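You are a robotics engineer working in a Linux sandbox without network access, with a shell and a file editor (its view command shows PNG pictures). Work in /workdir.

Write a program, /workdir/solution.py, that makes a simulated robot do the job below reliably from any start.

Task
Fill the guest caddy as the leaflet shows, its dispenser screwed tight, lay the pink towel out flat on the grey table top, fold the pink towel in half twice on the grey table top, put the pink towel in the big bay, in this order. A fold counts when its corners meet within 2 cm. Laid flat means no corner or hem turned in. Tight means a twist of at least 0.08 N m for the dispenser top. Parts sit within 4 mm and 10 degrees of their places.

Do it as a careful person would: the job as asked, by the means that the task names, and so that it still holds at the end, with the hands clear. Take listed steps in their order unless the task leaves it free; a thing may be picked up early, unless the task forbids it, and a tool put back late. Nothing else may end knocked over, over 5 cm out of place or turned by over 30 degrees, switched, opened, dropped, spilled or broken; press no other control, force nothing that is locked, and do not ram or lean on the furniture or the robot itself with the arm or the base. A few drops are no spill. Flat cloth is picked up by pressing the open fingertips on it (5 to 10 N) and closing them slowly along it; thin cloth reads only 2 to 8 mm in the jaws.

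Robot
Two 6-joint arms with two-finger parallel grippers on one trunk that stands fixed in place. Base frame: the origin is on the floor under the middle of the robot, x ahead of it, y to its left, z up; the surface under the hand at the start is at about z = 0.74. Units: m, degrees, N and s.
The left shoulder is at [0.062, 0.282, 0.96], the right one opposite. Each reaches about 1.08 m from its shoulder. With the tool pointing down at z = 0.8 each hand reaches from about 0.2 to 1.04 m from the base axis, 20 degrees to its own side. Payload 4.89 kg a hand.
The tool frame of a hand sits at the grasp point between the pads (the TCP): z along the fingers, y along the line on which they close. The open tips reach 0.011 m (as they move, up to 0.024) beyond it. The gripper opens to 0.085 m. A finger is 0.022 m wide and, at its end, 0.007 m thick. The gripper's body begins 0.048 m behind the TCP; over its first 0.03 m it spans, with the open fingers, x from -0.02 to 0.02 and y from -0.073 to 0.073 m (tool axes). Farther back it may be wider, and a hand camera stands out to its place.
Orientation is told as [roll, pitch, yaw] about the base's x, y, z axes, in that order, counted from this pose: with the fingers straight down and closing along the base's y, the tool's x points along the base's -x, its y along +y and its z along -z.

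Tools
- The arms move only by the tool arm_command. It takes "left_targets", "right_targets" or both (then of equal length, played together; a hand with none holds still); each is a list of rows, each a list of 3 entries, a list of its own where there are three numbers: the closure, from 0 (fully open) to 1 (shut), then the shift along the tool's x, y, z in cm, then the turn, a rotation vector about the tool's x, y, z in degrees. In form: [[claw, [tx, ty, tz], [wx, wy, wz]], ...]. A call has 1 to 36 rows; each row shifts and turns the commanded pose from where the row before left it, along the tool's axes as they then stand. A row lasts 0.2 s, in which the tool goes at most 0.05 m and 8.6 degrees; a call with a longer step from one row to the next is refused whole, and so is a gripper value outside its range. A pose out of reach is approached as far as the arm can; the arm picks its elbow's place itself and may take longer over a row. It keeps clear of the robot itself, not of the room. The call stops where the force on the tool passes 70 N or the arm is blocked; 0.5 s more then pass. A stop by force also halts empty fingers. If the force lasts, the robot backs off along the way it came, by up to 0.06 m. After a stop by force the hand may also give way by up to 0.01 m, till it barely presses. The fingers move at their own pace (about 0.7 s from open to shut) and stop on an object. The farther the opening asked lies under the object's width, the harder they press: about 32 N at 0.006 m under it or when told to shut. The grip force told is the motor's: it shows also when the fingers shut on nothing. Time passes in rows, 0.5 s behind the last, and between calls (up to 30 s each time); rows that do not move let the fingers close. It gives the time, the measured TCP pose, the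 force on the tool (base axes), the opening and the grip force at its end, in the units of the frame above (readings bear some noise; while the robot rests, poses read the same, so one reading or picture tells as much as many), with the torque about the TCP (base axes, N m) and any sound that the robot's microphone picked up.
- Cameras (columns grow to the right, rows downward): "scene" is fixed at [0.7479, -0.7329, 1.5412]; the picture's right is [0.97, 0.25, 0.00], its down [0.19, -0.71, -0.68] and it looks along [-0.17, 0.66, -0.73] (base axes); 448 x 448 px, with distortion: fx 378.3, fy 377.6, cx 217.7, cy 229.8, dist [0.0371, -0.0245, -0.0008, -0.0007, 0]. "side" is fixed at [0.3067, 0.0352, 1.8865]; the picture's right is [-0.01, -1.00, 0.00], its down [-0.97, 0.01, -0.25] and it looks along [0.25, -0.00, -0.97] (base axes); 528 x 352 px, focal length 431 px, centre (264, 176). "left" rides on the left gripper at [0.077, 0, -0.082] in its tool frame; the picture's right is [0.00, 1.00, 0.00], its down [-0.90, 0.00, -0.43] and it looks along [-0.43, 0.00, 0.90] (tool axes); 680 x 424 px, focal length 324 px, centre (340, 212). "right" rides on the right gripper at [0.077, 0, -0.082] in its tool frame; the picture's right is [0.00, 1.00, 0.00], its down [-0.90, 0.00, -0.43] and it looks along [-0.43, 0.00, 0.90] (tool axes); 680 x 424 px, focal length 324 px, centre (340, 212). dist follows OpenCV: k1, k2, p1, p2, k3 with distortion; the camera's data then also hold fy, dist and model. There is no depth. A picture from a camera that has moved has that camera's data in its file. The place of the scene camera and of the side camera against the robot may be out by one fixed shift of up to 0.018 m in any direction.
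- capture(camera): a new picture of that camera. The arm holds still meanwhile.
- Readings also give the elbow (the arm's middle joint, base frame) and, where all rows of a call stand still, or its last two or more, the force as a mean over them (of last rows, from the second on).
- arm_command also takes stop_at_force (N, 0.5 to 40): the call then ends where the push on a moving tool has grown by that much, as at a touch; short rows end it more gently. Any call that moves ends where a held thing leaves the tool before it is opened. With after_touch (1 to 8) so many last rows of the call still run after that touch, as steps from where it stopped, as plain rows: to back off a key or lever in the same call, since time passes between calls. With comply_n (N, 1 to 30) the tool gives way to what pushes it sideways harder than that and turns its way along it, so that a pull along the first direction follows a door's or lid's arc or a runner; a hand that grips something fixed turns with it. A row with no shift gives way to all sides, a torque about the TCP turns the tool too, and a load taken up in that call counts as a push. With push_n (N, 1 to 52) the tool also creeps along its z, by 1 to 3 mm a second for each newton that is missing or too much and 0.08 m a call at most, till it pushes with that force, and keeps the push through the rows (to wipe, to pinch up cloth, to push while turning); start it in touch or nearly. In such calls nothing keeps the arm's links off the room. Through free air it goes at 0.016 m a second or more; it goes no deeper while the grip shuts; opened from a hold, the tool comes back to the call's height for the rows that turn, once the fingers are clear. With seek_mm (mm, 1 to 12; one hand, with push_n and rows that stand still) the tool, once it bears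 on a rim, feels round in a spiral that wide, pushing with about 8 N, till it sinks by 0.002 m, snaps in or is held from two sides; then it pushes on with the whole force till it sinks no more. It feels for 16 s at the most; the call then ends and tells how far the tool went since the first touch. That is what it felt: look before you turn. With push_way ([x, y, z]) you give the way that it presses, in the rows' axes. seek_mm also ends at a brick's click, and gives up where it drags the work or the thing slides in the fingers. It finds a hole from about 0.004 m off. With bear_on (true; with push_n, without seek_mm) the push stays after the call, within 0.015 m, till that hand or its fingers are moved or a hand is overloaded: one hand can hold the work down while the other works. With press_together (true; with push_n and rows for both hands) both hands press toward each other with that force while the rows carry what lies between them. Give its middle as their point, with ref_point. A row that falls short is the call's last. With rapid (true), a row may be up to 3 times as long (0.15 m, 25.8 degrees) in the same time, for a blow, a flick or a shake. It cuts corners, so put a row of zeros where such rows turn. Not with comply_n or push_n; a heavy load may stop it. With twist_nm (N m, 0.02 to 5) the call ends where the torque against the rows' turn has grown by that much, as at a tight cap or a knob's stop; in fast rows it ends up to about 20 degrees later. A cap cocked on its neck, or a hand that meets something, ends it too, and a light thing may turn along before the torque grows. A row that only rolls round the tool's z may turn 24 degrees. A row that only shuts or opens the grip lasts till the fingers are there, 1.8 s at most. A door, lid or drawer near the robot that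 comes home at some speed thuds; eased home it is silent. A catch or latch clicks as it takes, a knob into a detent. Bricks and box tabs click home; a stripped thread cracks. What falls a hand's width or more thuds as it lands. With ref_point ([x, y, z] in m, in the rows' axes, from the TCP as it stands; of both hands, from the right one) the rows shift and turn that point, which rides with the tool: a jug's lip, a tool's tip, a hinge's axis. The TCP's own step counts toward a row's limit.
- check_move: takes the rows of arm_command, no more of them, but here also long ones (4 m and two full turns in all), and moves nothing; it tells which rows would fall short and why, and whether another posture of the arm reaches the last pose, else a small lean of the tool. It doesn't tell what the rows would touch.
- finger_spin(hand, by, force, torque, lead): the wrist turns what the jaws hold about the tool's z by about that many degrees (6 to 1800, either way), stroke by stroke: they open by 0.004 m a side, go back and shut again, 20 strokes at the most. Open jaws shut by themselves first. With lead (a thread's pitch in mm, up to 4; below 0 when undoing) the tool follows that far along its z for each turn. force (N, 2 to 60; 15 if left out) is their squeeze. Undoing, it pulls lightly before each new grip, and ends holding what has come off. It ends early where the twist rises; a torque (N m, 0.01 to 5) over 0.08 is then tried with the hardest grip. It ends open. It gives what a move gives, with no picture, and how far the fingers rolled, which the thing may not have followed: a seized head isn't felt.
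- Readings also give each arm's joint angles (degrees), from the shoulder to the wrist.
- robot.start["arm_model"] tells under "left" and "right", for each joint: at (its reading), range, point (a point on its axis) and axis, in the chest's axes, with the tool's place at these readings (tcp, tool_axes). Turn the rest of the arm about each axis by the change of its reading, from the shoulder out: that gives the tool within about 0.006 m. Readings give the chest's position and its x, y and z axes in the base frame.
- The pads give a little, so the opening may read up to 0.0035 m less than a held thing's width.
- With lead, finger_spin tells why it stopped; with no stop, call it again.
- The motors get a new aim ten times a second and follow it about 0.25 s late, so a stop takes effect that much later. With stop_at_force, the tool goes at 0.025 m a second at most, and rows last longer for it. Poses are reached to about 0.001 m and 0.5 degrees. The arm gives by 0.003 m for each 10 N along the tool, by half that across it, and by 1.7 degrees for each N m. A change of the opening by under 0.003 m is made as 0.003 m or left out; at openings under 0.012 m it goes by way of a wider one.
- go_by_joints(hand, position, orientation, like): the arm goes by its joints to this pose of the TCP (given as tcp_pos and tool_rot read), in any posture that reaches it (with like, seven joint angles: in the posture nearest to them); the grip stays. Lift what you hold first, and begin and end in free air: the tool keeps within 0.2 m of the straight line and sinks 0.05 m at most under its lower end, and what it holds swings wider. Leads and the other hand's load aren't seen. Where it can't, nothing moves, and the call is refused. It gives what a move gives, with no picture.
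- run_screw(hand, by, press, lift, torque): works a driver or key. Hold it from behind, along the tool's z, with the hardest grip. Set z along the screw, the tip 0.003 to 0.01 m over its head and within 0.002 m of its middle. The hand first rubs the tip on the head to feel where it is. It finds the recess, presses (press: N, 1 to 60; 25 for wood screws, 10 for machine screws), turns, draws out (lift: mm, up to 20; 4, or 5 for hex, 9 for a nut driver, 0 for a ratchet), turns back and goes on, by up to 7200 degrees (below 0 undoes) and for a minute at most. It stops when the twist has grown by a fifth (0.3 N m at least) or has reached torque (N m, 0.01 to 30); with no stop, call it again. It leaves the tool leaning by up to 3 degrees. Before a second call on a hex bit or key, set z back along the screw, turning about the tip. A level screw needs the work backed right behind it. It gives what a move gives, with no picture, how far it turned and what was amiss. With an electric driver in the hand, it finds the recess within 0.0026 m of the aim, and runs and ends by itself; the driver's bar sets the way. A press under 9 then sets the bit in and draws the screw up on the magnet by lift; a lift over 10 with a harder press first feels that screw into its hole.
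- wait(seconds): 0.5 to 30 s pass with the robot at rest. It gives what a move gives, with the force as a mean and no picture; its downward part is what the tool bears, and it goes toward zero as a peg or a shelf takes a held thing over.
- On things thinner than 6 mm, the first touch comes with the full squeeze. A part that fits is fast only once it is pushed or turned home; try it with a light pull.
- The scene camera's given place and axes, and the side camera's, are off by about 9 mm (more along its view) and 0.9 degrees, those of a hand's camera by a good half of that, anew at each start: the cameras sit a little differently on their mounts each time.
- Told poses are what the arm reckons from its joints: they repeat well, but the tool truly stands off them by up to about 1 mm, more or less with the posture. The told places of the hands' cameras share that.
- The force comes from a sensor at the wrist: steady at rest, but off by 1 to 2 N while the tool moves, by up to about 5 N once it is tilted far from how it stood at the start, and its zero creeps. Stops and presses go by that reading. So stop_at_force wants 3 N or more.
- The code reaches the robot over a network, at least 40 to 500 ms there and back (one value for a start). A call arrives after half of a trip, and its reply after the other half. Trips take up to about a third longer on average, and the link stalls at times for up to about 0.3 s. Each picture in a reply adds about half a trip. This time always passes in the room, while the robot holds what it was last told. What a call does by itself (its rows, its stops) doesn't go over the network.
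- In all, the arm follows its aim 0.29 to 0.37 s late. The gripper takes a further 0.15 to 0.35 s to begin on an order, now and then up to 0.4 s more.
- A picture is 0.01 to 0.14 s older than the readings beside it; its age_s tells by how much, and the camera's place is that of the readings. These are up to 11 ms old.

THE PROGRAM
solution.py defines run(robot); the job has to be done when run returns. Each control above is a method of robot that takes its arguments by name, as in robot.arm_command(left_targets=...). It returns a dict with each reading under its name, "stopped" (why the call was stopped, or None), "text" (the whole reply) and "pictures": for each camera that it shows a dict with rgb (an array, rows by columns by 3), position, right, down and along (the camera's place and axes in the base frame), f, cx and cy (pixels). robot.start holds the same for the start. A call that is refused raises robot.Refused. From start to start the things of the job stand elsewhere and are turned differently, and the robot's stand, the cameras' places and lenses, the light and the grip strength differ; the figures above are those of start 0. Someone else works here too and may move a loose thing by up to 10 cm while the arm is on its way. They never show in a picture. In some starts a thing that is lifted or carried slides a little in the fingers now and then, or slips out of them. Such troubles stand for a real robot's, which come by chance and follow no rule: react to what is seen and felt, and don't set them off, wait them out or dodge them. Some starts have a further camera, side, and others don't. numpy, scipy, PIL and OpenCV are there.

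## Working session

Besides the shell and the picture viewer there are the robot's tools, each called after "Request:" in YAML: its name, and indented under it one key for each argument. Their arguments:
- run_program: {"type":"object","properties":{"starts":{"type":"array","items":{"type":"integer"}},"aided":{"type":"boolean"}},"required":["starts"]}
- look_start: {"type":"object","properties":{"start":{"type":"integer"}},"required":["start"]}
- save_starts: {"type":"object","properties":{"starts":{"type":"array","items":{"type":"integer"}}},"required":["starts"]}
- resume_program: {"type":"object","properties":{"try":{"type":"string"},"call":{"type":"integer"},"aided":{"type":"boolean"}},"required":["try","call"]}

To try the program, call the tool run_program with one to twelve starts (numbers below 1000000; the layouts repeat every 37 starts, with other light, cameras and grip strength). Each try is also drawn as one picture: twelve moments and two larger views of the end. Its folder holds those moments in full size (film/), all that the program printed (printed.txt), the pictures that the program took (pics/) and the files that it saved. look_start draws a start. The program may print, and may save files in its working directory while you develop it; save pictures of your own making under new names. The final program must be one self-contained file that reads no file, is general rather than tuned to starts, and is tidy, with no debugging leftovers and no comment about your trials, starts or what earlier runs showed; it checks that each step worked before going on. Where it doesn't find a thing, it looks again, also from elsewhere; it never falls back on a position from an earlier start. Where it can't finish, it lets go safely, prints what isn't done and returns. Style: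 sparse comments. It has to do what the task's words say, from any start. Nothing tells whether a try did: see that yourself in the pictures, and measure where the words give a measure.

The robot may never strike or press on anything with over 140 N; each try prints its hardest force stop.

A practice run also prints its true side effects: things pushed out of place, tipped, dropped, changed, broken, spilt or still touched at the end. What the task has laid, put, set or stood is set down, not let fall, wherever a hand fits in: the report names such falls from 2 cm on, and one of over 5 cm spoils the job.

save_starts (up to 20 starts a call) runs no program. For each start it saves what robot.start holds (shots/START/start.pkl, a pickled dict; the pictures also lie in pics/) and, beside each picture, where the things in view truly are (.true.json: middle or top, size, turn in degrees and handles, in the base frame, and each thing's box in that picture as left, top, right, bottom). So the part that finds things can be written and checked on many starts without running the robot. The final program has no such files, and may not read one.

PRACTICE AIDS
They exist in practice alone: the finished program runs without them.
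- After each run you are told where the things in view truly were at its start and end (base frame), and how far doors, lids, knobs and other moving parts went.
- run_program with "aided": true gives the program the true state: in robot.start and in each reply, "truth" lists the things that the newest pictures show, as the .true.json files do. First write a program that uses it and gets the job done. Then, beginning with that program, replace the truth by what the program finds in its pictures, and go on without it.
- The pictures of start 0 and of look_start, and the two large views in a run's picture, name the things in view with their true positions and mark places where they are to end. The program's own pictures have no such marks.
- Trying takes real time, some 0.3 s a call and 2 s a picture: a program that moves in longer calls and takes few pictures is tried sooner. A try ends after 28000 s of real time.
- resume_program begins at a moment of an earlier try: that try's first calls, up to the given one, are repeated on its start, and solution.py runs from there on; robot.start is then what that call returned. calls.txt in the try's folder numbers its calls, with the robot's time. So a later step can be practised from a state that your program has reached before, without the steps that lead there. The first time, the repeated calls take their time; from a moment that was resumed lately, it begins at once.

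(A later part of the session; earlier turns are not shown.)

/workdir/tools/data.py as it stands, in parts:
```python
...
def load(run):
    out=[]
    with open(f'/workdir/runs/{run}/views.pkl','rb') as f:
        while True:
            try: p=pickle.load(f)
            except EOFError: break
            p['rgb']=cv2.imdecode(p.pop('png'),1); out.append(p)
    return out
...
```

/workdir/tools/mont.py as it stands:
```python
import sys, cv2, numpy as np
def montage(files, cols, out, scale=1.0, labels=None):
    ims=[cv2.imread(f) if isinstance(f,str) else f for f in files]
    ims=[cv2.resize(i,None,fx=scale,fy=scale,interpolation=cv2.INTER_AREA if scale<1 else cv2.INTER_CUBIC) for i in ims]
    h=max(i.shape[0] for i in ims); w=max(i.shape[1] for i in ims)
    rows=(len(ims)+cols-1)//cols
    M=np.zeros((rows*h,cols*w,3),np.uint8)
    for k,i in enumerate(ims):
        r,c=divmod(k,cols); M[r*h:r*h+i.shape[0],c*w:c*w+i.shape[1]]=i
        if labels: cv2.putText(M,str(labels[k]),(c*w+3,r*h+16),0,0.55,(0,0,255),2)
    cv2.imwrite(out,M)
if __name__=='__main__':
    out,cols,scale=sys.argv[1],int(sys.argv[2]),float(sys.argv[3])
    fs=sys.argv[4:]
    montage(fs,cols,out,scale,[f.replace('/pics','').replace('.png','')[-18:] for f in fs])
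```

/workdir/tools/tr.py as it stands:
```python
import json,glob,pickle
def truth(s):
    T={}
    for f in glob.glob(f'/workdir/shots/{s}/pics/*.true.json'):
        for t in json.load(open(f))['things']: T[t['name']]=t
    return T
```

```bash
cd /workdir; python tools/mont.py v/m.png 4 0.8 runs/006_start17/film/*.png; cat runs/006_start17/printed.txt | cut -c1-200 | head -40
```

```text
first 2 [[ 0.567 -0.34   0.745]
 [ 0.612 -0.237  0.751]
 [ 0.643 -0.104  0.743]
 [ 0.534 -0.307  0.8  ]]
pinch left t 10.6 [ 0.6293 -0.1194  0.7665] [0.0, -0.1, -43.4] F [-0.4  -0.64  6.63] gap 0.0027  wall 53
up left t 13.8 [ 0.5342 -0.2198  1.1642] [-0.1, -0.1, -12.7] F [0.1 0.3 0. ] gap 0.0027  wall 71
laid left t 14.8 [ 0.5317 -0.2201  1.1678] [-0.2, -0.3, -12.9] F [ 0.3  0.  -0.8] gap 0.0027  wall 76
  towel [[0.55, -0.336, 0.746], [0.528, -0.18, 0.745], [0.528, -0.218, 1.142], [0.589, -0.177, 0.917]] 0.13 1.153 sides [0.237 0.158 0.399 0.237]
pinch right t 20.1 [ 0.4968 -0.3256  1.0094] [0.0, 12.8, 0.4] F [-0.3 -0.1  0. ] gap 0.0424  wall 107
diag left t 22.8 [0.5447 0.068  1.0598] [-0.2, 0.0, 0.1] F [ 0.2 -0.2 -0.7] gap 0.0027  wall 120
diag right t 22.8 [ 0.5443 -0.3621  1.0604] [0.1, -0.2, 0.1] F [ 0.  -0.1  0.2] gap 0.0  wall 120
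  towel [[0.495, -0.191, 0.745], [0.526, -0.095, 0.743], [0.541, 0.069, 1.035], [0.607, 0.077, 0.805]] 0.32 1.045 sides [0.297 0.101 0.335 0.239]
stretch left t 24.5 [0.5448 0.0567 1.06  ] [0.1, 0.0, -0.1] F [ 0.49  0.15 -0.37] gap 0.0027  wall 129
stretch right t 24.5 [ 0.5446 -0.3826  1.0595] [0.0, -0.2, 0.1] F [ 0.35 -0.19  0.23] gap 0.0  wall 129
stretch left t 26.0 [0.5451 0.0677 1.0603] [0.1, 0.0, -0.1] F [ 0.4   0.01 -0.14] gap 0.0027  wall 136
stretch right t 26.0 [ 0.5453 -0.3929  1.0602] [0.0, -0.2, 0.1] F [ 0.03 -0.06  0.26] gap 0.0  wall 136
stretch left t 27.4 [0.5451 0.0727 1.0596] [0.1, 0.0, -0.1] F [ 0.35 -0.27 -0.41] gap 0.0027  wall 142
stretch right t 27.4 [ 0.5446 -0.3968  1.0601] [0.0, -0.2, 0.1] F [-0.14  0.15  0.23] gap 0.0  wall 142
  towel [[0.495, -0.191, 0.745], [0.526, -0.095, 0.743], [0.542, 0.073, 1.034], [0.607, 0.078, 0.803]] 0.32 1.045 sides [0.297 0.101 0.336 0.24 ]
laid left t 31.0 [0.3749 0.0712 0.8301] [0.1, 0.0, 0.0] F [ 1.1  0.7 -0.1] gap 0.0027  wall 164
laid right t 31.0 [ 0.3758 -0.3967  0.8294] [0.0, -0.3, 0.1] F [ 0.2 -0.3  0.1] gap 0.0  wall 164
  towel [[0.495, -0.191, 0.745], [0.526, -0.095, 0.743], [0.372, 0.072, 0.804], [0.599, 0.011, 0.787]] 0.41 0.815 sides [0.231 0.101 0.235 0.236]
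pinch right t 41.3 [0.5786 0.0112 0.7752] [0.3, 0.0, -90.1] F [-1.75 -2.69  7.96] gap 0.0107  wall 221
edge left t 46.2 [ 0.6135 -0.0542  1.2204] [-0.3, 0.0, -0.2] F [-0.5 -5.9  0.1] gap 0.0027  wall 239
edge right t 46.2 [ 0.6174 -0.2708  1.2178] [0.3, 0.4, 0.1] F [ 1.   6.1 -0.5] gap 0.0101  wall 239
stretch left t 47.6 [ 0.6143 -0.0505  1.2205] [-0.9, 0.0, -0.5] F [ -1.81 -15.33   0.35] gap 0.0032  wall 243
stretch right t 47.6 [ 0.6157 -0.2749  1.2202] [0.7, 0.4, -0.1] F [ 2.38 14.78 -0.85] gap 0.0107  wall 243
  towel [[0.516, -0.245, 0.881], [0.617, -0.122, 0.806], [0.611, -0.05, 1.195], [0.626, -0.273, 1.195]] 0.1 1.228 sides [0.334 0.176 0.396 0.224]
laid left t 53.3 [ 0.3084 -0.0497  0.7708] [-1.7, -0.2, -0.7] F [ -1.9 -24.7   5. ] gap 0.0036  wall 264
laid right t 53.3 [ 0.3069 -0.2807  0.7686] [1.1, 0.3, -0.5] F [ 4.2 25.5  1.7] gap 0.0115  wall 264
  towel [[0.482, -0.257, 0.742], [0.674, -0.143, 0.743], [0.305, -0.05, 0.746], [0.315, -0.277, 0.743]] 0.64 0.787 sides [0.168 0.223 0.381 0.227]
  towel [[0.482, -0.257, 0.743], [0.674, -0.144, 0.743], [0.318, -0.058, 0.771], [0.263, -0.272, 0.7]] 0.65 0.786 sides [0.224 0.223 0.367 0.232]
  towel [[0.482, -0.257, 0.743], [0.674, -0.144, 0.743], [0.318, -0.058, 0.771], [0.265, -0.272, 0.699]] 0.65 0.786 sides [0.222 0.223 0.367 0.232]
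```

View /workdir/v/m.png

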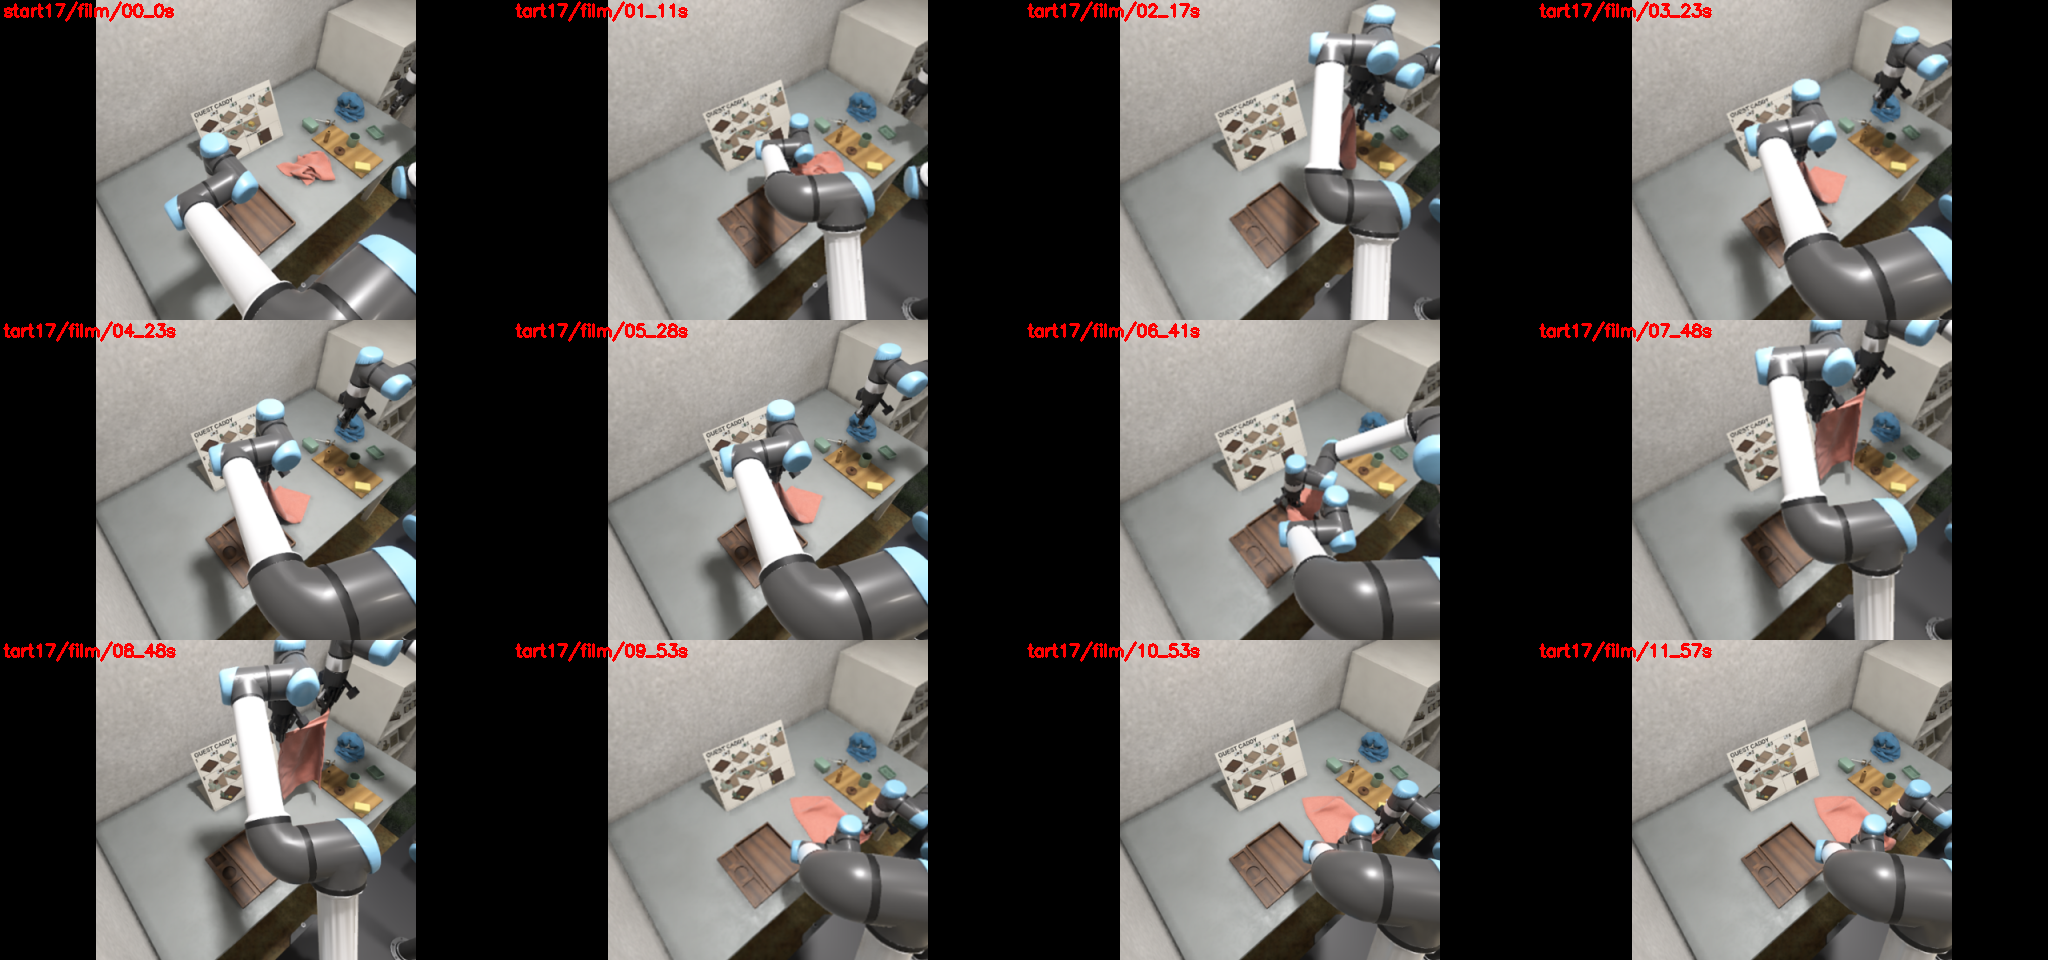

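```bash
cd /workdir; ls runs/006_start*/pics | grep png | tr '\n' ' '; python tools/mont.py v/m.png 4 0.7 $(for s in 16 17 26 27; do ls runs/006_start$s/pics/*_right.png runs/006_start$s/pics/*_left.png | grep -v 000_ ; done)
```

```text
000_left.png 000_right.png 000_scene.png 000_side.png 008_right.png 014_scene.png 018_scene.png 022_right.png 030_scene.png 033_scene.png 035_left.png 036_right.png 000_left.png 000_right.png 000_scene.png 000_side.png 008_right.png 013_scene.png 017_scene.png 020_right.png 029_scene.png 032_scene.png 034_left.png 035_right.png 000_left.png 000_right.png 000_scene.png 000_side.png 007_right.png 013_scene.png 018_scene.png 022_right.png 035_scene.png 038_scene.png 040_left.png 041_right.png 000_left.png 000_right.png 000_scene.png 000_side.png 008_right.png 013_scene.png 017_scene.png 021_right.png 029_scene.png 032_scene.png 034_left.png 035_right.png 
```

View /workdir/v/m.png

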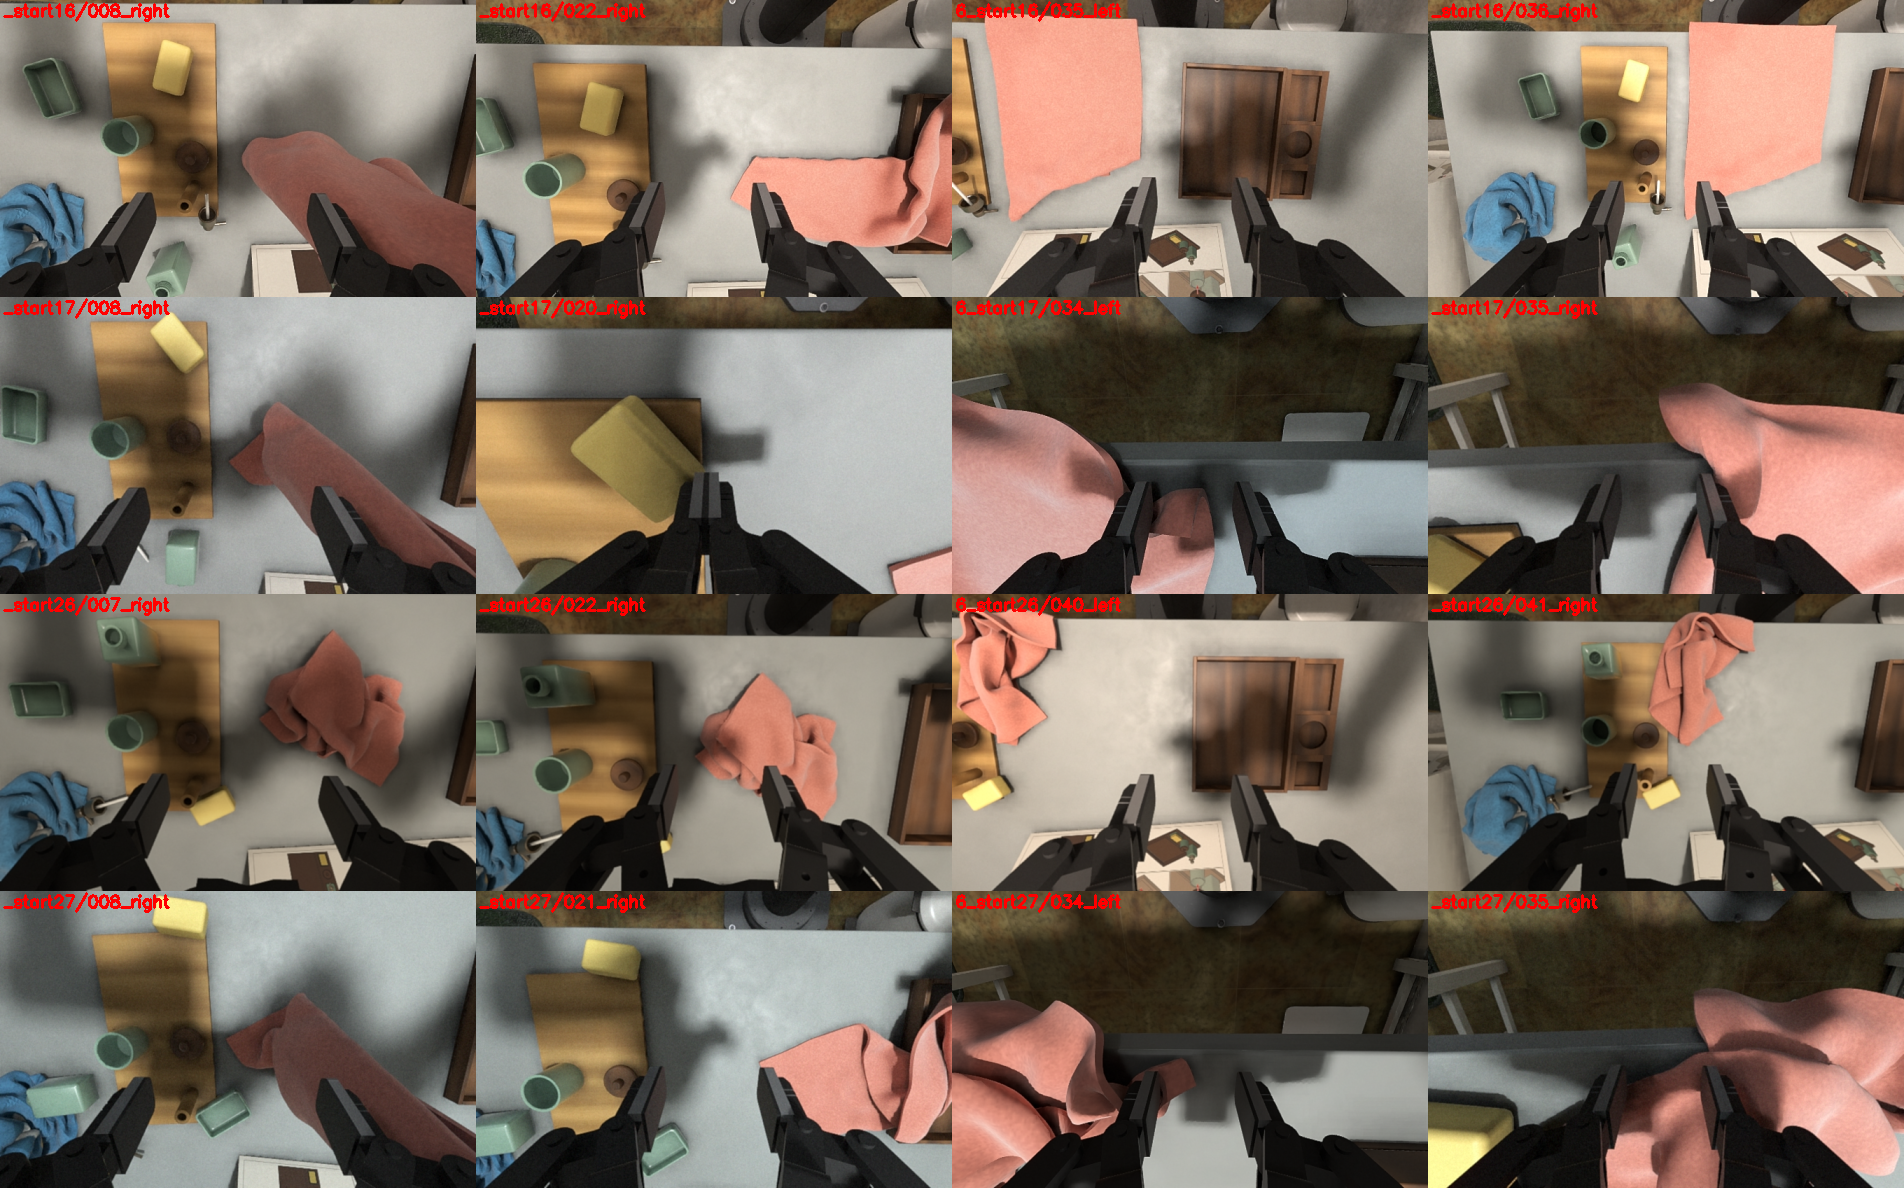

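```bash
cd /workdir; cat src/x_probe.py; grep -h -i "check\|would" runs/008_start*/log.txt | cut -c1-330 | head -8; python - <<'E'
import sys; sys.path.insert(0,'tools')
from tr import truth
import numpy as np, pickle
T=truth(0)
for k in ('pink towel','caddy leaflet','guest set board','guest caddy'): print(T[k])
st=pickle.load(open('shots/0/start.pkl','rb')); print(st['arm_model']['left'])
for s in range(37):
    T=truth(s); tx,ty,_=T['grey table top']['top']; L=T['caddy leaflet']; b=T['guest set board']; c=T['guest caddy']
    print(s,'edge %.3f'%(tx-0.39),'tcy %.3f'%ty,'leaf',L['centre'][:2],L.get('yaw',L.get('turn')),'board',np.round(np.array(b['centre'][:2])-[tx,ty],3),b.get('yaw',b.get('turn')),'caddy',np.round(np.array(c['centre'][:2])-[tx,ty],3),c.get('yaw',c.get('turn')))
E
```

```text
def probe(job):
    B, L, R = job.body, job.left, job.right
    if abs(R.p[0] - 0.6272) > 1e-4: return
    B.play({L: [(vec(0.5, 0.2, 1.0), tool(0))], R: [(vec(0.5, -0.4, 1.0), tool(0))]})
    m = vec(0.5, -0.12, 0.95)
    for tag, d, Rl, Rr in (('y0', (0, 1, 0), tool(0), tool(0)), ('y90', (0, 1, 0), tool(-90), tool(90)), ('yroll', (0, 1, 0), tool(0, 0, -20), tool(0, 0, 20)),
                           ('x0', (1, 0, 0), tool(0), tool(0)), ('xroll', (1, 0, 0), tool(0, 0, -25), tool(0, 0, 25))):
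        d = vec(*d)
        s = B.play({L: [(m + d * 0.13 + (0, 0.08, 0), Rl, 0.5)], R: [(m - d * 0.13 - (0, 0.08, 0), Rr, 0.5)]})
        s2 = B.play({L: [(m + d * 0.13,), (m + d * 0.04,)], R: [(m - d * 0.13,), (m - d * 0.04,)]}, step=0.01)
        log(tag, s, s2, L.p - R.p, L.force, R.force, B.reply['text'][:300] if tag == 'y0' else '')
        B.play({L: [(L.p + (0, 0.12, 0),)], R: [(R.p - (0, 0.12, 0),)]})
    B.play({L: [(vec(0.5, 0.2, 1.0), tool(0), 0)], R: [(vec(0.45, -0.45, 0.9), tool(0), 0)]})
    for z, pitch in ((0.76, 0), (0.76, 15), (0.95, 0), (1.2, 0)):
        rows = B.rows({R: [(vec(0.40, -0.45, z), tool(0, pitch))]}, 1, 90)[R]
        step = (tool(0, pitch).T @ vec(-1, 0, 0)).tolist()
        r = job.robot.check_move(right_targets=rows + [[0, step, [0, 0, 0]]] * 25)
        log('near', z, pitch, [x for x in np.arange(0.4, 0.15, -0.01).round(2) if R.reaches(Pose([x, -0.45, z], tool(0, pitch)))][-1], r['text'][:420])
   0 near 0.760 0 0.350 right hand would fall short: row 8, 9, 10, 11, 12, 13, 14, 15, 16, 17, 18, 19, 20, 21, 22, 23, 24, 25, 26 (row 8: the arm would meet the robot's body; short by 0.005 m and 0.0 degrees; no clear posture reaches the last pose from here)
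   0 near 0.760 15 0.280 right hand would fall short: row 15, 16, 17, 18, 19, 20, 21, 22, 23, 24, 25, 26 (row 15: the arm would meet the robot's body; short by 0.011 m and 0.0 degrees; no clear posture reaches the last pose from here)
   0 near 0.950 0 0.190 right hand would fall short: row 16, 17, 18, 19, 20, 21, 22, 23, 24, 25, 26 (row 16: the arm would meet the robot's body; short by 0.004 m and 0.0 degrees; no clear posture reaches the last pose from here)
   0 near 1.200 0 0.190 right hand would fall short: row 22, 23, 24, 25, 26 (row 22: the arm can't take that pose from this posture; short by 0.004 m and 0.0 degrees; no clear posture reaches the last pose from here; it does with the tool turned by [-11.0, 11.0, 0.0] degrees about the base axes)
{'name': 'pink towel', 'centre': [0.484, -0.15, 0.76], 'corners': [[0.373, -0.176, 0.768], [0.505, -0.271, 0.745], [0.618, -0.049, 0.743], [0.443, -0.048, 0.743]], 'top_z': 0.793, 'own_corners': [[0.505, -0.271, 0.745], [0.561, -0.171, 0.749], [0.618, -0.049, 0.743], [0.467, -0.234, 0.793]], 'lies_open': 0.3, 'box': [0, 69, 50, 159]}
{'name': 'caddy leaflet', 'centre': [0.873, -0.052, 0.873], 'size': [0.42, 0.193, 0.265], 'yaw': -87.0, 'tilt': 0, 'foot_top_z': [0.74, 1.005], 'box': [0, 265, 261, 423]}
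{'name': 'guest set board', 'centre': [0.495, -0.45, 0.782], 'size': [0.17, 0.32, 0.085], 'yaw': -90.0, 'tilt': 0, 'foot_top_z': [0.74, 0.825]}
{'name': 'guest caddy', 'centre': [0.495, 0.18, 0.755], 'size': [0.28, 0.26, 0.03], 'yaw': -90.0, 'tilt': 0, 'foot_top_z': [0.74, 0.77], 'box': [59, 0, 371, 170]}
{'at': [-1.07, 7.65, 0.0, 99.9, 107.54, 89.97, -0.93], 'range': [[-170.0, 170.0], [-95.0, 112.0], [0.0, 0.0], [2.0, 164.0], [-66.0, 273.0], [-170.0, 170.0], [-175.0, 175.0]], 'point': [[0.06, 0.42, 0.0], [0.0626, 0.282, 0.0], [0.0626, 0.282, 0.0], [0.1167, 0.4141, 0.4212], [0.4904, 0.421, 0.303], [0.4928, 0.2941, 0.303], [0.5928, 0.2959, 0.203]], 'axis': [[0.0, 0.0, -1.0], [-0.0187, 0.9998, 0.0], [0.0, 0.0, 0.0], [-0.0187, 0.9998, 0.0], [0.0187, -0.9998, 0.0], [0.9998, 0.0187, -0.0001], [0.0001, 0.0005, 1.0]], 'slides': [False, False, False, False, False, False, False], 'tcp': [0.5928, 0.2958, 0.061], 'tool_axes': [[-1.0, -0.0026, 0.0001], [-0.0026, 1.0, -0.0005], [-0.0001, -0.0005, -1.0]]}
0 edge 0.305 tcy -0.100 leaf [0.873, -0.052] -87.0 board [-0.2  -0.35] -90.0 caddy [-0.2   0.28] -90.0
1 edge 0.305 tcy -0.100 leaf [0.8, -0.059] -90.0 board [-0.2  -0.35] -90.0 caddy [-0.2   0.28] -90.0Traceback (most recent call last):
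  File "<stdin>", line 8, in <module>
KeyError: 'caddy leaflet'
```

```bash
cd /workdir; python - <<'E'
import sys; sys.path.insert(0,'tools')
from tr import truth
import numpy as np, pickle
for s in range(37):
    T=truth(s); tx,ty,_=T['grey table top']['top']; L=T.get('caddy leaflet'); b=T.get('guest set board'); c=T.get('guest caddy')
    if not (L and b and c): print(s,'missing'); continue
    a=np.radians(L['yaw']+90); n=np.array([np.cos(a),np.sin(a)]); t=np.array([-n[1],n[0]])
    foot=np.array(L['centre'][:2])-0.0965*n; ends=[foot+0.21*t,foot-0.21*t]
    yl=c['centre'][1]-0.14; by=np.radians(b['yaw']+90); yr=b['centre'][1]+0.085+0.16*abs(np.sin(by))
    ys=np.linspace(0,1,50)[:,None]*(ends[0]-ends[1])+ends[1]
    xf=ys[(ys[:,1]<yl)&(ys[:,1]>yl-0.43),0].min()
    print(s,'edge %.3f far %.3f depth %.3f | y %.3f..%.3f width %.3f'%(tx-0.39,xf,xf-tx+0.39,yr,yl,yl-yr),'leaf yaw',L['yaw']+90,'caddy',np.round(np.array(c['centre'][:2])-[tx,ty],3),c['yaw']+90)
E
```

```text
0 edge 0.305 far 0.772 depth 0.467 | y -0.365..0.040 width 0.405 leaf yaw 3.0 caddy [-0.2   0.28] 0.0
1 edge 0.305 far 0.704 depth 0.399 | y -0.365..0.040 width 0.405 leaf yaw 0.0 caddy [-0.2   0.28] 0.0
2 missing
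3 edge 0.255 far 0.670 depth 0.415 | y -0.265..0.140 width 0.405 leaf yaw 6.0 caddy [-0.2   0.28] 0.0
4 missing
5 edge 0.355 far 0.754 depth 0.399 | y -0.315..0.090 width 0.405 leaf yaw 8.0 caddy [-0.2   0.28] 0.0
6 edge 0.305 far 0.703 depth 0.398 | y -0.265..0.140 width 0.405 leaf yaw 11.0 caddy [-0.2   0.28] 0.0
7 edge 0.255 far 0.701 depth 0.446 | y -0.265..0.140 width 0.405 leaf yaw -8.0 caddy [-0.2   0.28] 0.0
8 edge 0.305 far 0.718 depth 0.413 | y -0.365..0.040 width 0.405 leaf yaw -15.0 caddy [-0.2   0.28] 0.0
9 edge 0.205 far 0.553 depth 0.348 | y -0.365..0.040 width 0.405 leaf yaw -12.0 caddy [-0.2   0.28] 0.0
10 edge 0.305 far 0.682 depth 0.377 | y -0.365..0.040 width 0.405 leaf yaw -2.0 caddy [-0.2   0.28] 0.0
11 edge 0.305 far 0.705 depth 0.400 | y -0.365..0.040 width 0.405 leaf yaw -3.0 caddy [-0.2   0.28] 0.0
12 missing
13 missing
14 edge 0.205 far 0.624 depth 0.419 | y -0.365..0.040 width 0.405 leaf yaw -1.0 caddy [-0.2   0.28] 0.0
15 edge 0.405 far 0.774 depth 0.369 | y -0.298..0.090 width 0.388 leaf yaw -6.0 caddy [-0.2   0.28] 0.0
16 edge 0.255 far 0.642 depth 0.387 | y -0.364..0.040 width 0.404 leaf yaw 2.0 caddy [-0.2   0.28] 0.0
17 missing
18 edge 0.305 far 0.696 depth 0.391 | y -0.269..0.140 width 0.409 leaf yaw -3.0 caddy [-0.2   0.28] 0.0
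19 edge 0.355 far 0.759 depth 0.404 | y -0.315..0.090 width 0.405 leaf yaw 1.0 caddy [-0.2   0.28] 0.0
20 missing
21 edge 0.305 far 0.671 depth 0.366 | y -0.365..0.040 width 0.405 leaf yaw 13.0 caddy [-0.2   0.28] 0.0
22 edge 0.305 far 0.759 depth 0.454 | y -0.365..0.040 width 0.405 leaf yaw -1.0 caddy [-0.2   0.28] 0.0
23 edge 0.255 far 0.651 depth 0.396 | y -0.315..0.090 width 0.405 leaf yaw 12.0 caddy [-0.2   0.28] 0.0
24 edge 0.255 far 0.711 depth 0.456 | y -0.315..0.090 width 0.405 leaf yaw 5.0 caddy [-0.2   0.28] 0.0
25 edge 0.255 far 0.650 depth 0.395 | y -0.307..0.090 width 0.397 leaf yaw 3.0 caddy [-0.2   0.28] 0.0
26 edge 0.255 far 0.656 depth 0.401 | y -0.365..0.040 width 0.405 leaf yaw 5.0 caddy [-0.2   0.28] 0.0
27 edge 0.305 far 0.746 depth 0.441 | y -0.360..0.040 width 0.400 leaf yaw -6.0 caddy [-0.2   0.28] 0.0
28 missing
29 edge 0.305 far 0.743 depth 0.438 | y -0.365..0.040 width 0.405 leaf yaw 1.0 caddy [-0.2   0.28] 0.0
30 missing
31 edge 0.255 far 0.700 depth 0.445 | y -0.315..0.090 width 0.405 leaf yaw -2.0 caddy [-0.2   0.28] 0.0
32 edge 0.305 far 0.748 depth 0.443 | y -0.341..0.040 width 0.381 leaf yaw 3.0 caddy [-0.2   0.28] 0.0
33 edge 0.405 far 0.777 depth 0.372 | y -0.308..0.090 width 0.398 leaf yaw 13.0 caddy [-0.2   0.28] 0.0
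34 edge 0.205 far 0.655 depth 0.450 | y -0.351..0.040 width 0.391 leaf yaw -5.0 caddy [-0.2   0.28] 0.0
35 missing
36 missing
```

Request:
save_starts:
  starts: [53,54,63,64,90,91,100,101]

```text
shots/53: start.pkl, pics/000_scene.true.json, pics/000_right.true.json, pics/000_left.true.json, pics/000_side.true.json
shots/54: start.pkl, pics/000_scene.true.json, pics/000_right.true.json, pics/000_left.true.json, pics/000_side.true.json
shots/63: start.pkl, pics/000_scene.true.json, pics/000_right.true.json, pics/000_left.true.json, pics/000_side.true.json
shots/64: start.pkl, pics/000_scene.true.json, pics/000_right.true.json, pics/000_left.true.json, pics/000_side.true.json
shots/90: start.pkl, pics/000_scene.true.json, pics/000_right.true.json, pics/000_left.true.json, pics/000_side.true.json
shots/91: start.pkl, pics/000_scene.true.json, pics/000_right.true.json, pics/000_left.true.json, pics/000_side.true.json
shots/100: start.pkl, pics/000_scene.true.json, pics/000_right.true.json, pics/000_left.true.json, pics/000_side.true.json
shots/101: start.pkl, pics/000_scene.true.json, pics/000_right.true.json, pics/000_left.true.json, pics/000_side.true.json
```

```bash
cd /workdir; python - <<'E'
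import sys; sys.path.insert(0,'tools')
from tr import truth
import numpy as np, pickle
for s in (16,53,90,17,54,91,26,63,100,27,64,101):
    st=pickle.load(open(f'shots/{s}/start.pkl','rb')); T=truth(s)
    print(s,st['right_tcp_pos'],np.round(st['pictures']['scene']['position'],4),st['pictures']['scene']['rgb'].mean().round(2),T.get('pink towel',{}).get('own_corners'))
# which layouts have no part near the towel zone
for s in range(37):
    T=truth(s); tx,ty,_=T['grey table top']['top']
    ys={k:round(T[k]['centre'][1]-ty,2) for k in ('square dispenser bottle','round guest jar','wooden jar lid','oblong soap holder','yellow guest soap','dispenser top') if k in T}
    print(s,round(tx,3),round(ty,2),len(ys),max(ys.values()) if ys else None, end=' | ')
E
```

```text
16 [0.6166, -0.2141, 1.0079] [ 0.0064 -0.8075  1.5012] 132.93 [[0.499, -0.278, 0.744], [0.577, -0.151, 0.759], [0.609, -0.058, 0.744], [0.458, -0.243, 0.797]]
53 [0.6458, -0.2209, 1.0211] [ 0.2104 -0.8993  1.5007] 111.59 [[0.499, -0.278, 0.744], [0.577, -0.151, 0.759], [0.609, -0.058, 0.744], [0.458, -0.243, 0.797]]
90 [0.4121, -0.5987, 0.9895] [ 0.8538 -0.7301  1.6545] 131.88 [[0.499, -0.278, 0.744], [0.577, -0.151, 0.759], [0.609, -0.058, 0.744], [0.458, -0.243, 0.797]]
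17 [0.4156, -0.5962, 0.9917] [0.1194 0.4642 1.8114] 130.82 [[0.567, -0.34, 0.745], [0.612, -0.237, 0.751], [0.643, -0.104, 0.743], [0.534, -0.307, 0.8]]
54 [0.6687, -0.2362, 1.0092] [-0.0448 -0.8107  1.4707] 148.31 [[0.567, -0.34, 0.745], [0.612, -0.237, 0.751], [0.643, -0.104, 0.743], [0.534, -0.307, 0.8]]
91 [0.6346, -0.2437, 1.0024] [ 0.0658 -0.8771  1.4769] 116.58 [[0.567, -0.34, 0.745], [0.612, -0.237, 0.751], [0.643, -0.104, 0.743], [0.534, -0.307, 0.8]]
26 [0.5421, -0.1424, 1.0486] [ 0.2006 -0.9057  1.5543] 108.04 [[0.434, -0.3, 0.746], [0.493, -0.201, 0.75], [0.553, -0.082, 0.743], [0.395, -0.265, 0.799]]
63 [0.5419, -0.1447, 1.0849] [ 0.0163 -0.8994  1.4467] 121.01 [[0.434, -0.3, 0.746], [0.493, -0.201, 0.75], [0.553, -0.082, 0.743], [0.395, -0.265, 0.799]]
100 [0.602, -0.2648, 0.9853] [-0.1072 -0.7886  1.4906] 127.44 [[0.434, -0.3, 0.746], [0.493, -0.201, 0.75], [0.553, -0.082, 0.743], [0.395, -0.265, 0.799]]
27 [0.6664, -0.2839, 0.9927] [ 0.8225 -0.8496  1.5723] 112.32 [[0.543, -0.357, 0.746], [0.634, -0.242, 0.743], [0.63, -0.112, 0.746], [0.504, -0.318, 0.795]]
64 [0.5865, -0.2958, 1.0689] [ 0.0892 -0.8675  1.4801] 117.88 [[0.543, -0.357, 0.746], [0.634, -0.242, 0.743], [0.63, -0.112, 0.746], [0.504, -0.318, 0.795]]
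101 [0.5243, -0.1977, 1.0605] [-0.1383 -1.0612  2.3008] 117.76 [[0.543, -0.357, 0.746], [0.634, -0.242, 0.743], [0.63, -0.112, 0.746], [0.504, -0.318, 0.795]]
0 0.695 -0.1 6 -0.12 | 1 0.695 -0.1 6 -0.2 | 2 0.745 -0.05 6 -0.24 | 3 0.645 0.0 6 -0.17 | 4 0.645 -0.05 6 -0.18 | 5 0.745 -0.05 6 -0.16 | 6 0.695 0.0 6 -0.21 | 7 0.645 0.0 6 -0.16 | 8 0.695 -0.1 6 -0.18 | 9 0.595 -0.1 6 -0.19 | 10 0.695 -0.1 6 -0.2 | 11 0.695 -0.1 6 -0.21 | 12 0.595 -0.05 6 -0.16 | 13 0.645 -0.05 6 -0.12 | 14 0.595 -0.1 6 -0.14 | 15 0.795 -0.05 6 -0.21 | 16 0.645 -0.1 6 -0.27 | 17 0.695 -0.1 6 -0.3 | 18 0.695 0.0 6 -0.14 | 19 0.745 -0.05 6 -0.14 | 20 0.695 -0.1 6 -0.12 | 21 0.695 -0.1 6 -0.19 | 22 0.695 -0.1 6 -0.23 | 23 0.645 -0.05 6 -0.23 | 24 0.645 -0.05 6 -0.21 | 25 0.645 -0.05 6 -0.12 | 26 0.645 -0.1 6 -0.28 | 27 0.695 -0.1 6 -0.25 | 28 0.595 -0.1 6 -0.22 | 29 0.695 -0.1 6 -0.19 | 30 0.745 -0.05 6 -0.22 | 31 0.645 -0.05 6 -0.17 | 32 0.695 -0.1 6 -0.25 | 33 0.795 -0.05 6 -0.28 | 34 0.595 -0.1 6 -0.2 | 35 0.595 -0.1 6 -0.21 | 36 0.695 -0.1 6 -0.21 | 
```

```bash
cd /workdir; for s in 26 27; do head -12 runs/006_start$s/printed.txt | cut -c1-170; grep pinch runs/006_start$s/printed.txt | cut -c1-170; done; grep -h "twist\|regrip" -A1 runs/008_start0/log.txt | cut -c1-200 | head -40
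```

```text
first 2 [[ 0.434 -0.3    0.746]
 [ 0.493 -0.201  0.75 ]
 [ 0.553 -0.082  0.743]
 [ 0.395 -0.265  0.799]]
pinch left t 4.2 [ 0.5526 -0.0311  0.9291] [-0.1, -0.1, -46.5] F [-0.03  0.14  0.24] gap 0.0425  wall 16
up left t 9.8 [ 0.4625 -0.2246  1.2163] [-0.1, -0.1, -7.6] F [0.  0.2 0. ] gap 0.0  wall 36
laid left t 11.1 [ 0.4612 -0.225   1.2171] [-0.1, -0.1, -7.6] F [ 0.  -0.2 -0.1] gap 0.0  wall 41
  towel [[0.434, -0.3, 0.746], [0.493, -0.201, 0.75], [0.553, -0.082, 0.743], [0.395, -0.265, 0.799]] 0.3 0.799 sides [0.075 0.115 0.133 0.248]
pinch right t 21.2 [ 0.4388 -0.3147  0.9572] [-0.4, 9.2, -5.7] F [0.22 0.11 0.15] gap 0.0  wall 79
diag left t 24.3 [0.4955 0.0672 1.0602] [-0.3, 0.0, 0.0] F [-0.1 -0.2  0. ] gap 0.0  wall 90
diag right t 24.3 [ 0.4954 -0.3626  1.0595] [0.3, 0.2, 0.1] F [ 0.1  0.4 -0.8] gap 0.0  wall 90
  towel [[0.434, -0.3, 0.746], [0.493, -0.201, 0.75], [0.553, -0.082, 0.743], [0.395, -0.265, 0.799]] 0.3 0.799 sides [0.075 0.115 0.133 0.248]
pinch left t 4.2 [ 0.5526 -0.0311  0.9291] [-0.1, -0.1, -46.5] F [-0.03  0.14  0.24] gap 0.0425  wall 16
pinch right t 21.2 [ 0.4388 -0.3147  0.9572] [-0.4, 9.2, -5.7] F [0.22 0.11 0.15] gap 0.0  wall 79
pinch right t 48.3 [ 0.4727 -0.2008  0.7731] [0.1, 0.0, -90.0] F [-0.76  0.87  6.95] gap 0.0082  wall 203
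first 2 [[ 0.543 -0.357  0.746]
 [ 0.634 -0.242  0.743]
 [ 0.63  -0.112  0.746]
 [ 0.504 -0.318  0.795]]
pinch left t 7.8 [ 0.6161 -0.1272  0.7679] [0.0, -0.2, -44.0] F [-0.55 -0.41  6.64] gap 0.0028  wall 41
up left t 11.9 [ 0.5306 -0.2226  1.1633] [-0.2, 0.1, -13.1] F [ 0.5  0.8 -0.2] gap 0.0028  wall 64
laid left t 12.9 [ 0.5291 -0.2227  1.1659] [-0.3, -0.1, -12.9] F [ 0.9  0.6 -0.8] gap 0.0028  wall 68
  towel [[0.522, -0.346, 0.745], [0.52, -0.184, 0.744], [0.526, -0.221, 1.139], [0.585, -0.195, 0.911]] 0.13 1.149 sides [0.233 0.162 0.397 0.237]
pinch right t 17.8 [ 0.4944 -0.327   1.0118] [-0.1, 12.9, 0.0] F [ 0.2 -0.3 -0.1] gap 0.0425  wall 93
diag left t 20.4 [0.545  0.0677 1.0605] [-0.1, 0.0, 0.0] F [ 0.4 -0.1 -1. ] gap 0.0028  wall 105
diag right t 20.4 [ 0.5453 -0.3633  1.0605] [0.2, 0.3, 0.0] F [-0.3 -0.1 -0.6] gap 0.0  wall 105
  towel [[0.497, -0.188, 0.746], [0.529, -0.102, 0.743], [0.541, 0.069, 1.034], [0.612, 0.068, 0.804]] 0.32 1.043 sides [0.287 0.092 0.338 0.241]
pinch left t 7.8 [ 0.6161 -0.1272  0.7679] [0.0, -0.2, -44.0] F [-0.55 -0.41  6.64] gap 0.0028  wall 41
pinch right t 17.8 [ 0.4944 -0.327   1.0118] [-0.1, 12.9, 0.0] F [ 0.2 -0.3 -0.1] gap 0.0425  wall 93
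pinch right t 40.5 [0.5798 0.0112 0.7755] [-0.3, 0.5, -90.1] F [-3.38 -1.8   7.45] gap 0.0081  wall 212
 188 regrip l off [-0.5  0.  -0.5] yaw 91 F [-0.4,-0.3,0.3] gap 31.7 
 190 twist l [0.59,0.278,0.856] yaw 31 F [-1.0,1.3,2.9] gap 31.7 
 190     [-0.13,-0.11,0.01] [0.7,19.3,112.8,132.2,89.6,31.6] time_s: 189.8
--
 192 twist l [0.59,0.278,0.855] yaw -29 F [-0.3,-0.1,5.4] gap 31.7 
 192     [-0.02,0.06,0.03] [0.7,19.5,112.6,131.8,89.6,-28.4] 
 194 twist l [0.589,0.277,0.855] yaw -89 F [-1.1,-0.4,3.9] gap 31.7 
 194     [0.03,0.14,0.02] [0.9,19.5,112.7,131.9,89.8,-88.2] 
 196 twist l [0.589,0.278,0.854] yaw -149 F [-1.4,1.6,3.2] gap 31.7 
 196     [0.09,-0.07,0.02] [0.8,19.5,112.7,131.9,89.9,-148.3] 
--
 211 regrip l off [ 0.4  0.4 -0.2] yaw 30 F [-0.4,0.4,0.1] gap 31.7 
 213 twist l [0.59,0.278,0.857] yaw -29 F [-0.3,-2.2,4.7] gap 31.7 
 213     [-0.03,0.01,0.01] [0.8,19.2,113.0,132.6,89.9,-28.5] time_s: 213.2
--
 215 twist l [0.589,0.278,0.856] yaw -90 F [-1.9,-0.6,5.4] gap 31.7 
 215     [0.03,-0.12,0.02] [0.8,19.3,112.9,132.3,89.9,-88.8] 
 217 twist l [0.589,0.278,0.856] yaw -150 F [-2.3,-0.6,3.8] gap 31.7 
 217     [-0.01,0.0,0.02] [0.8,19.3,112.9,132.3,89.9,-148.9] 
--
 233 regrip l off [ 0.3 -0.4  0.2] yaw 29 F [-0.4,0.3,0.0] gap 31.7 
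 235 twist l [0.589,0.278,0.857] yaw -31 F [-1.6,2.0,5.3] gap 31.7 
 235     [-0.16,0.0,0.03] [0.8,19.3,112.6,131.8,89.8,-29.9] time_s: 235.3
--
 237 twist l [0.589,0.278,0.856] yaw -91 F [0.2,0.8,2.6] gap 31.7 
 237     [-0.03,0.09,0.02] [0.9,19.4,112.6,131.8,90.0,-89.9] 
 239 twist l [0.589,0.278,0.856] yaw -151 F [-1.3,1.3,3.1] gap 31.7 
 239     [0.11,0.02,0.01] [1.0,19.5,112.7,132.1,90.2,-149.8] 
```

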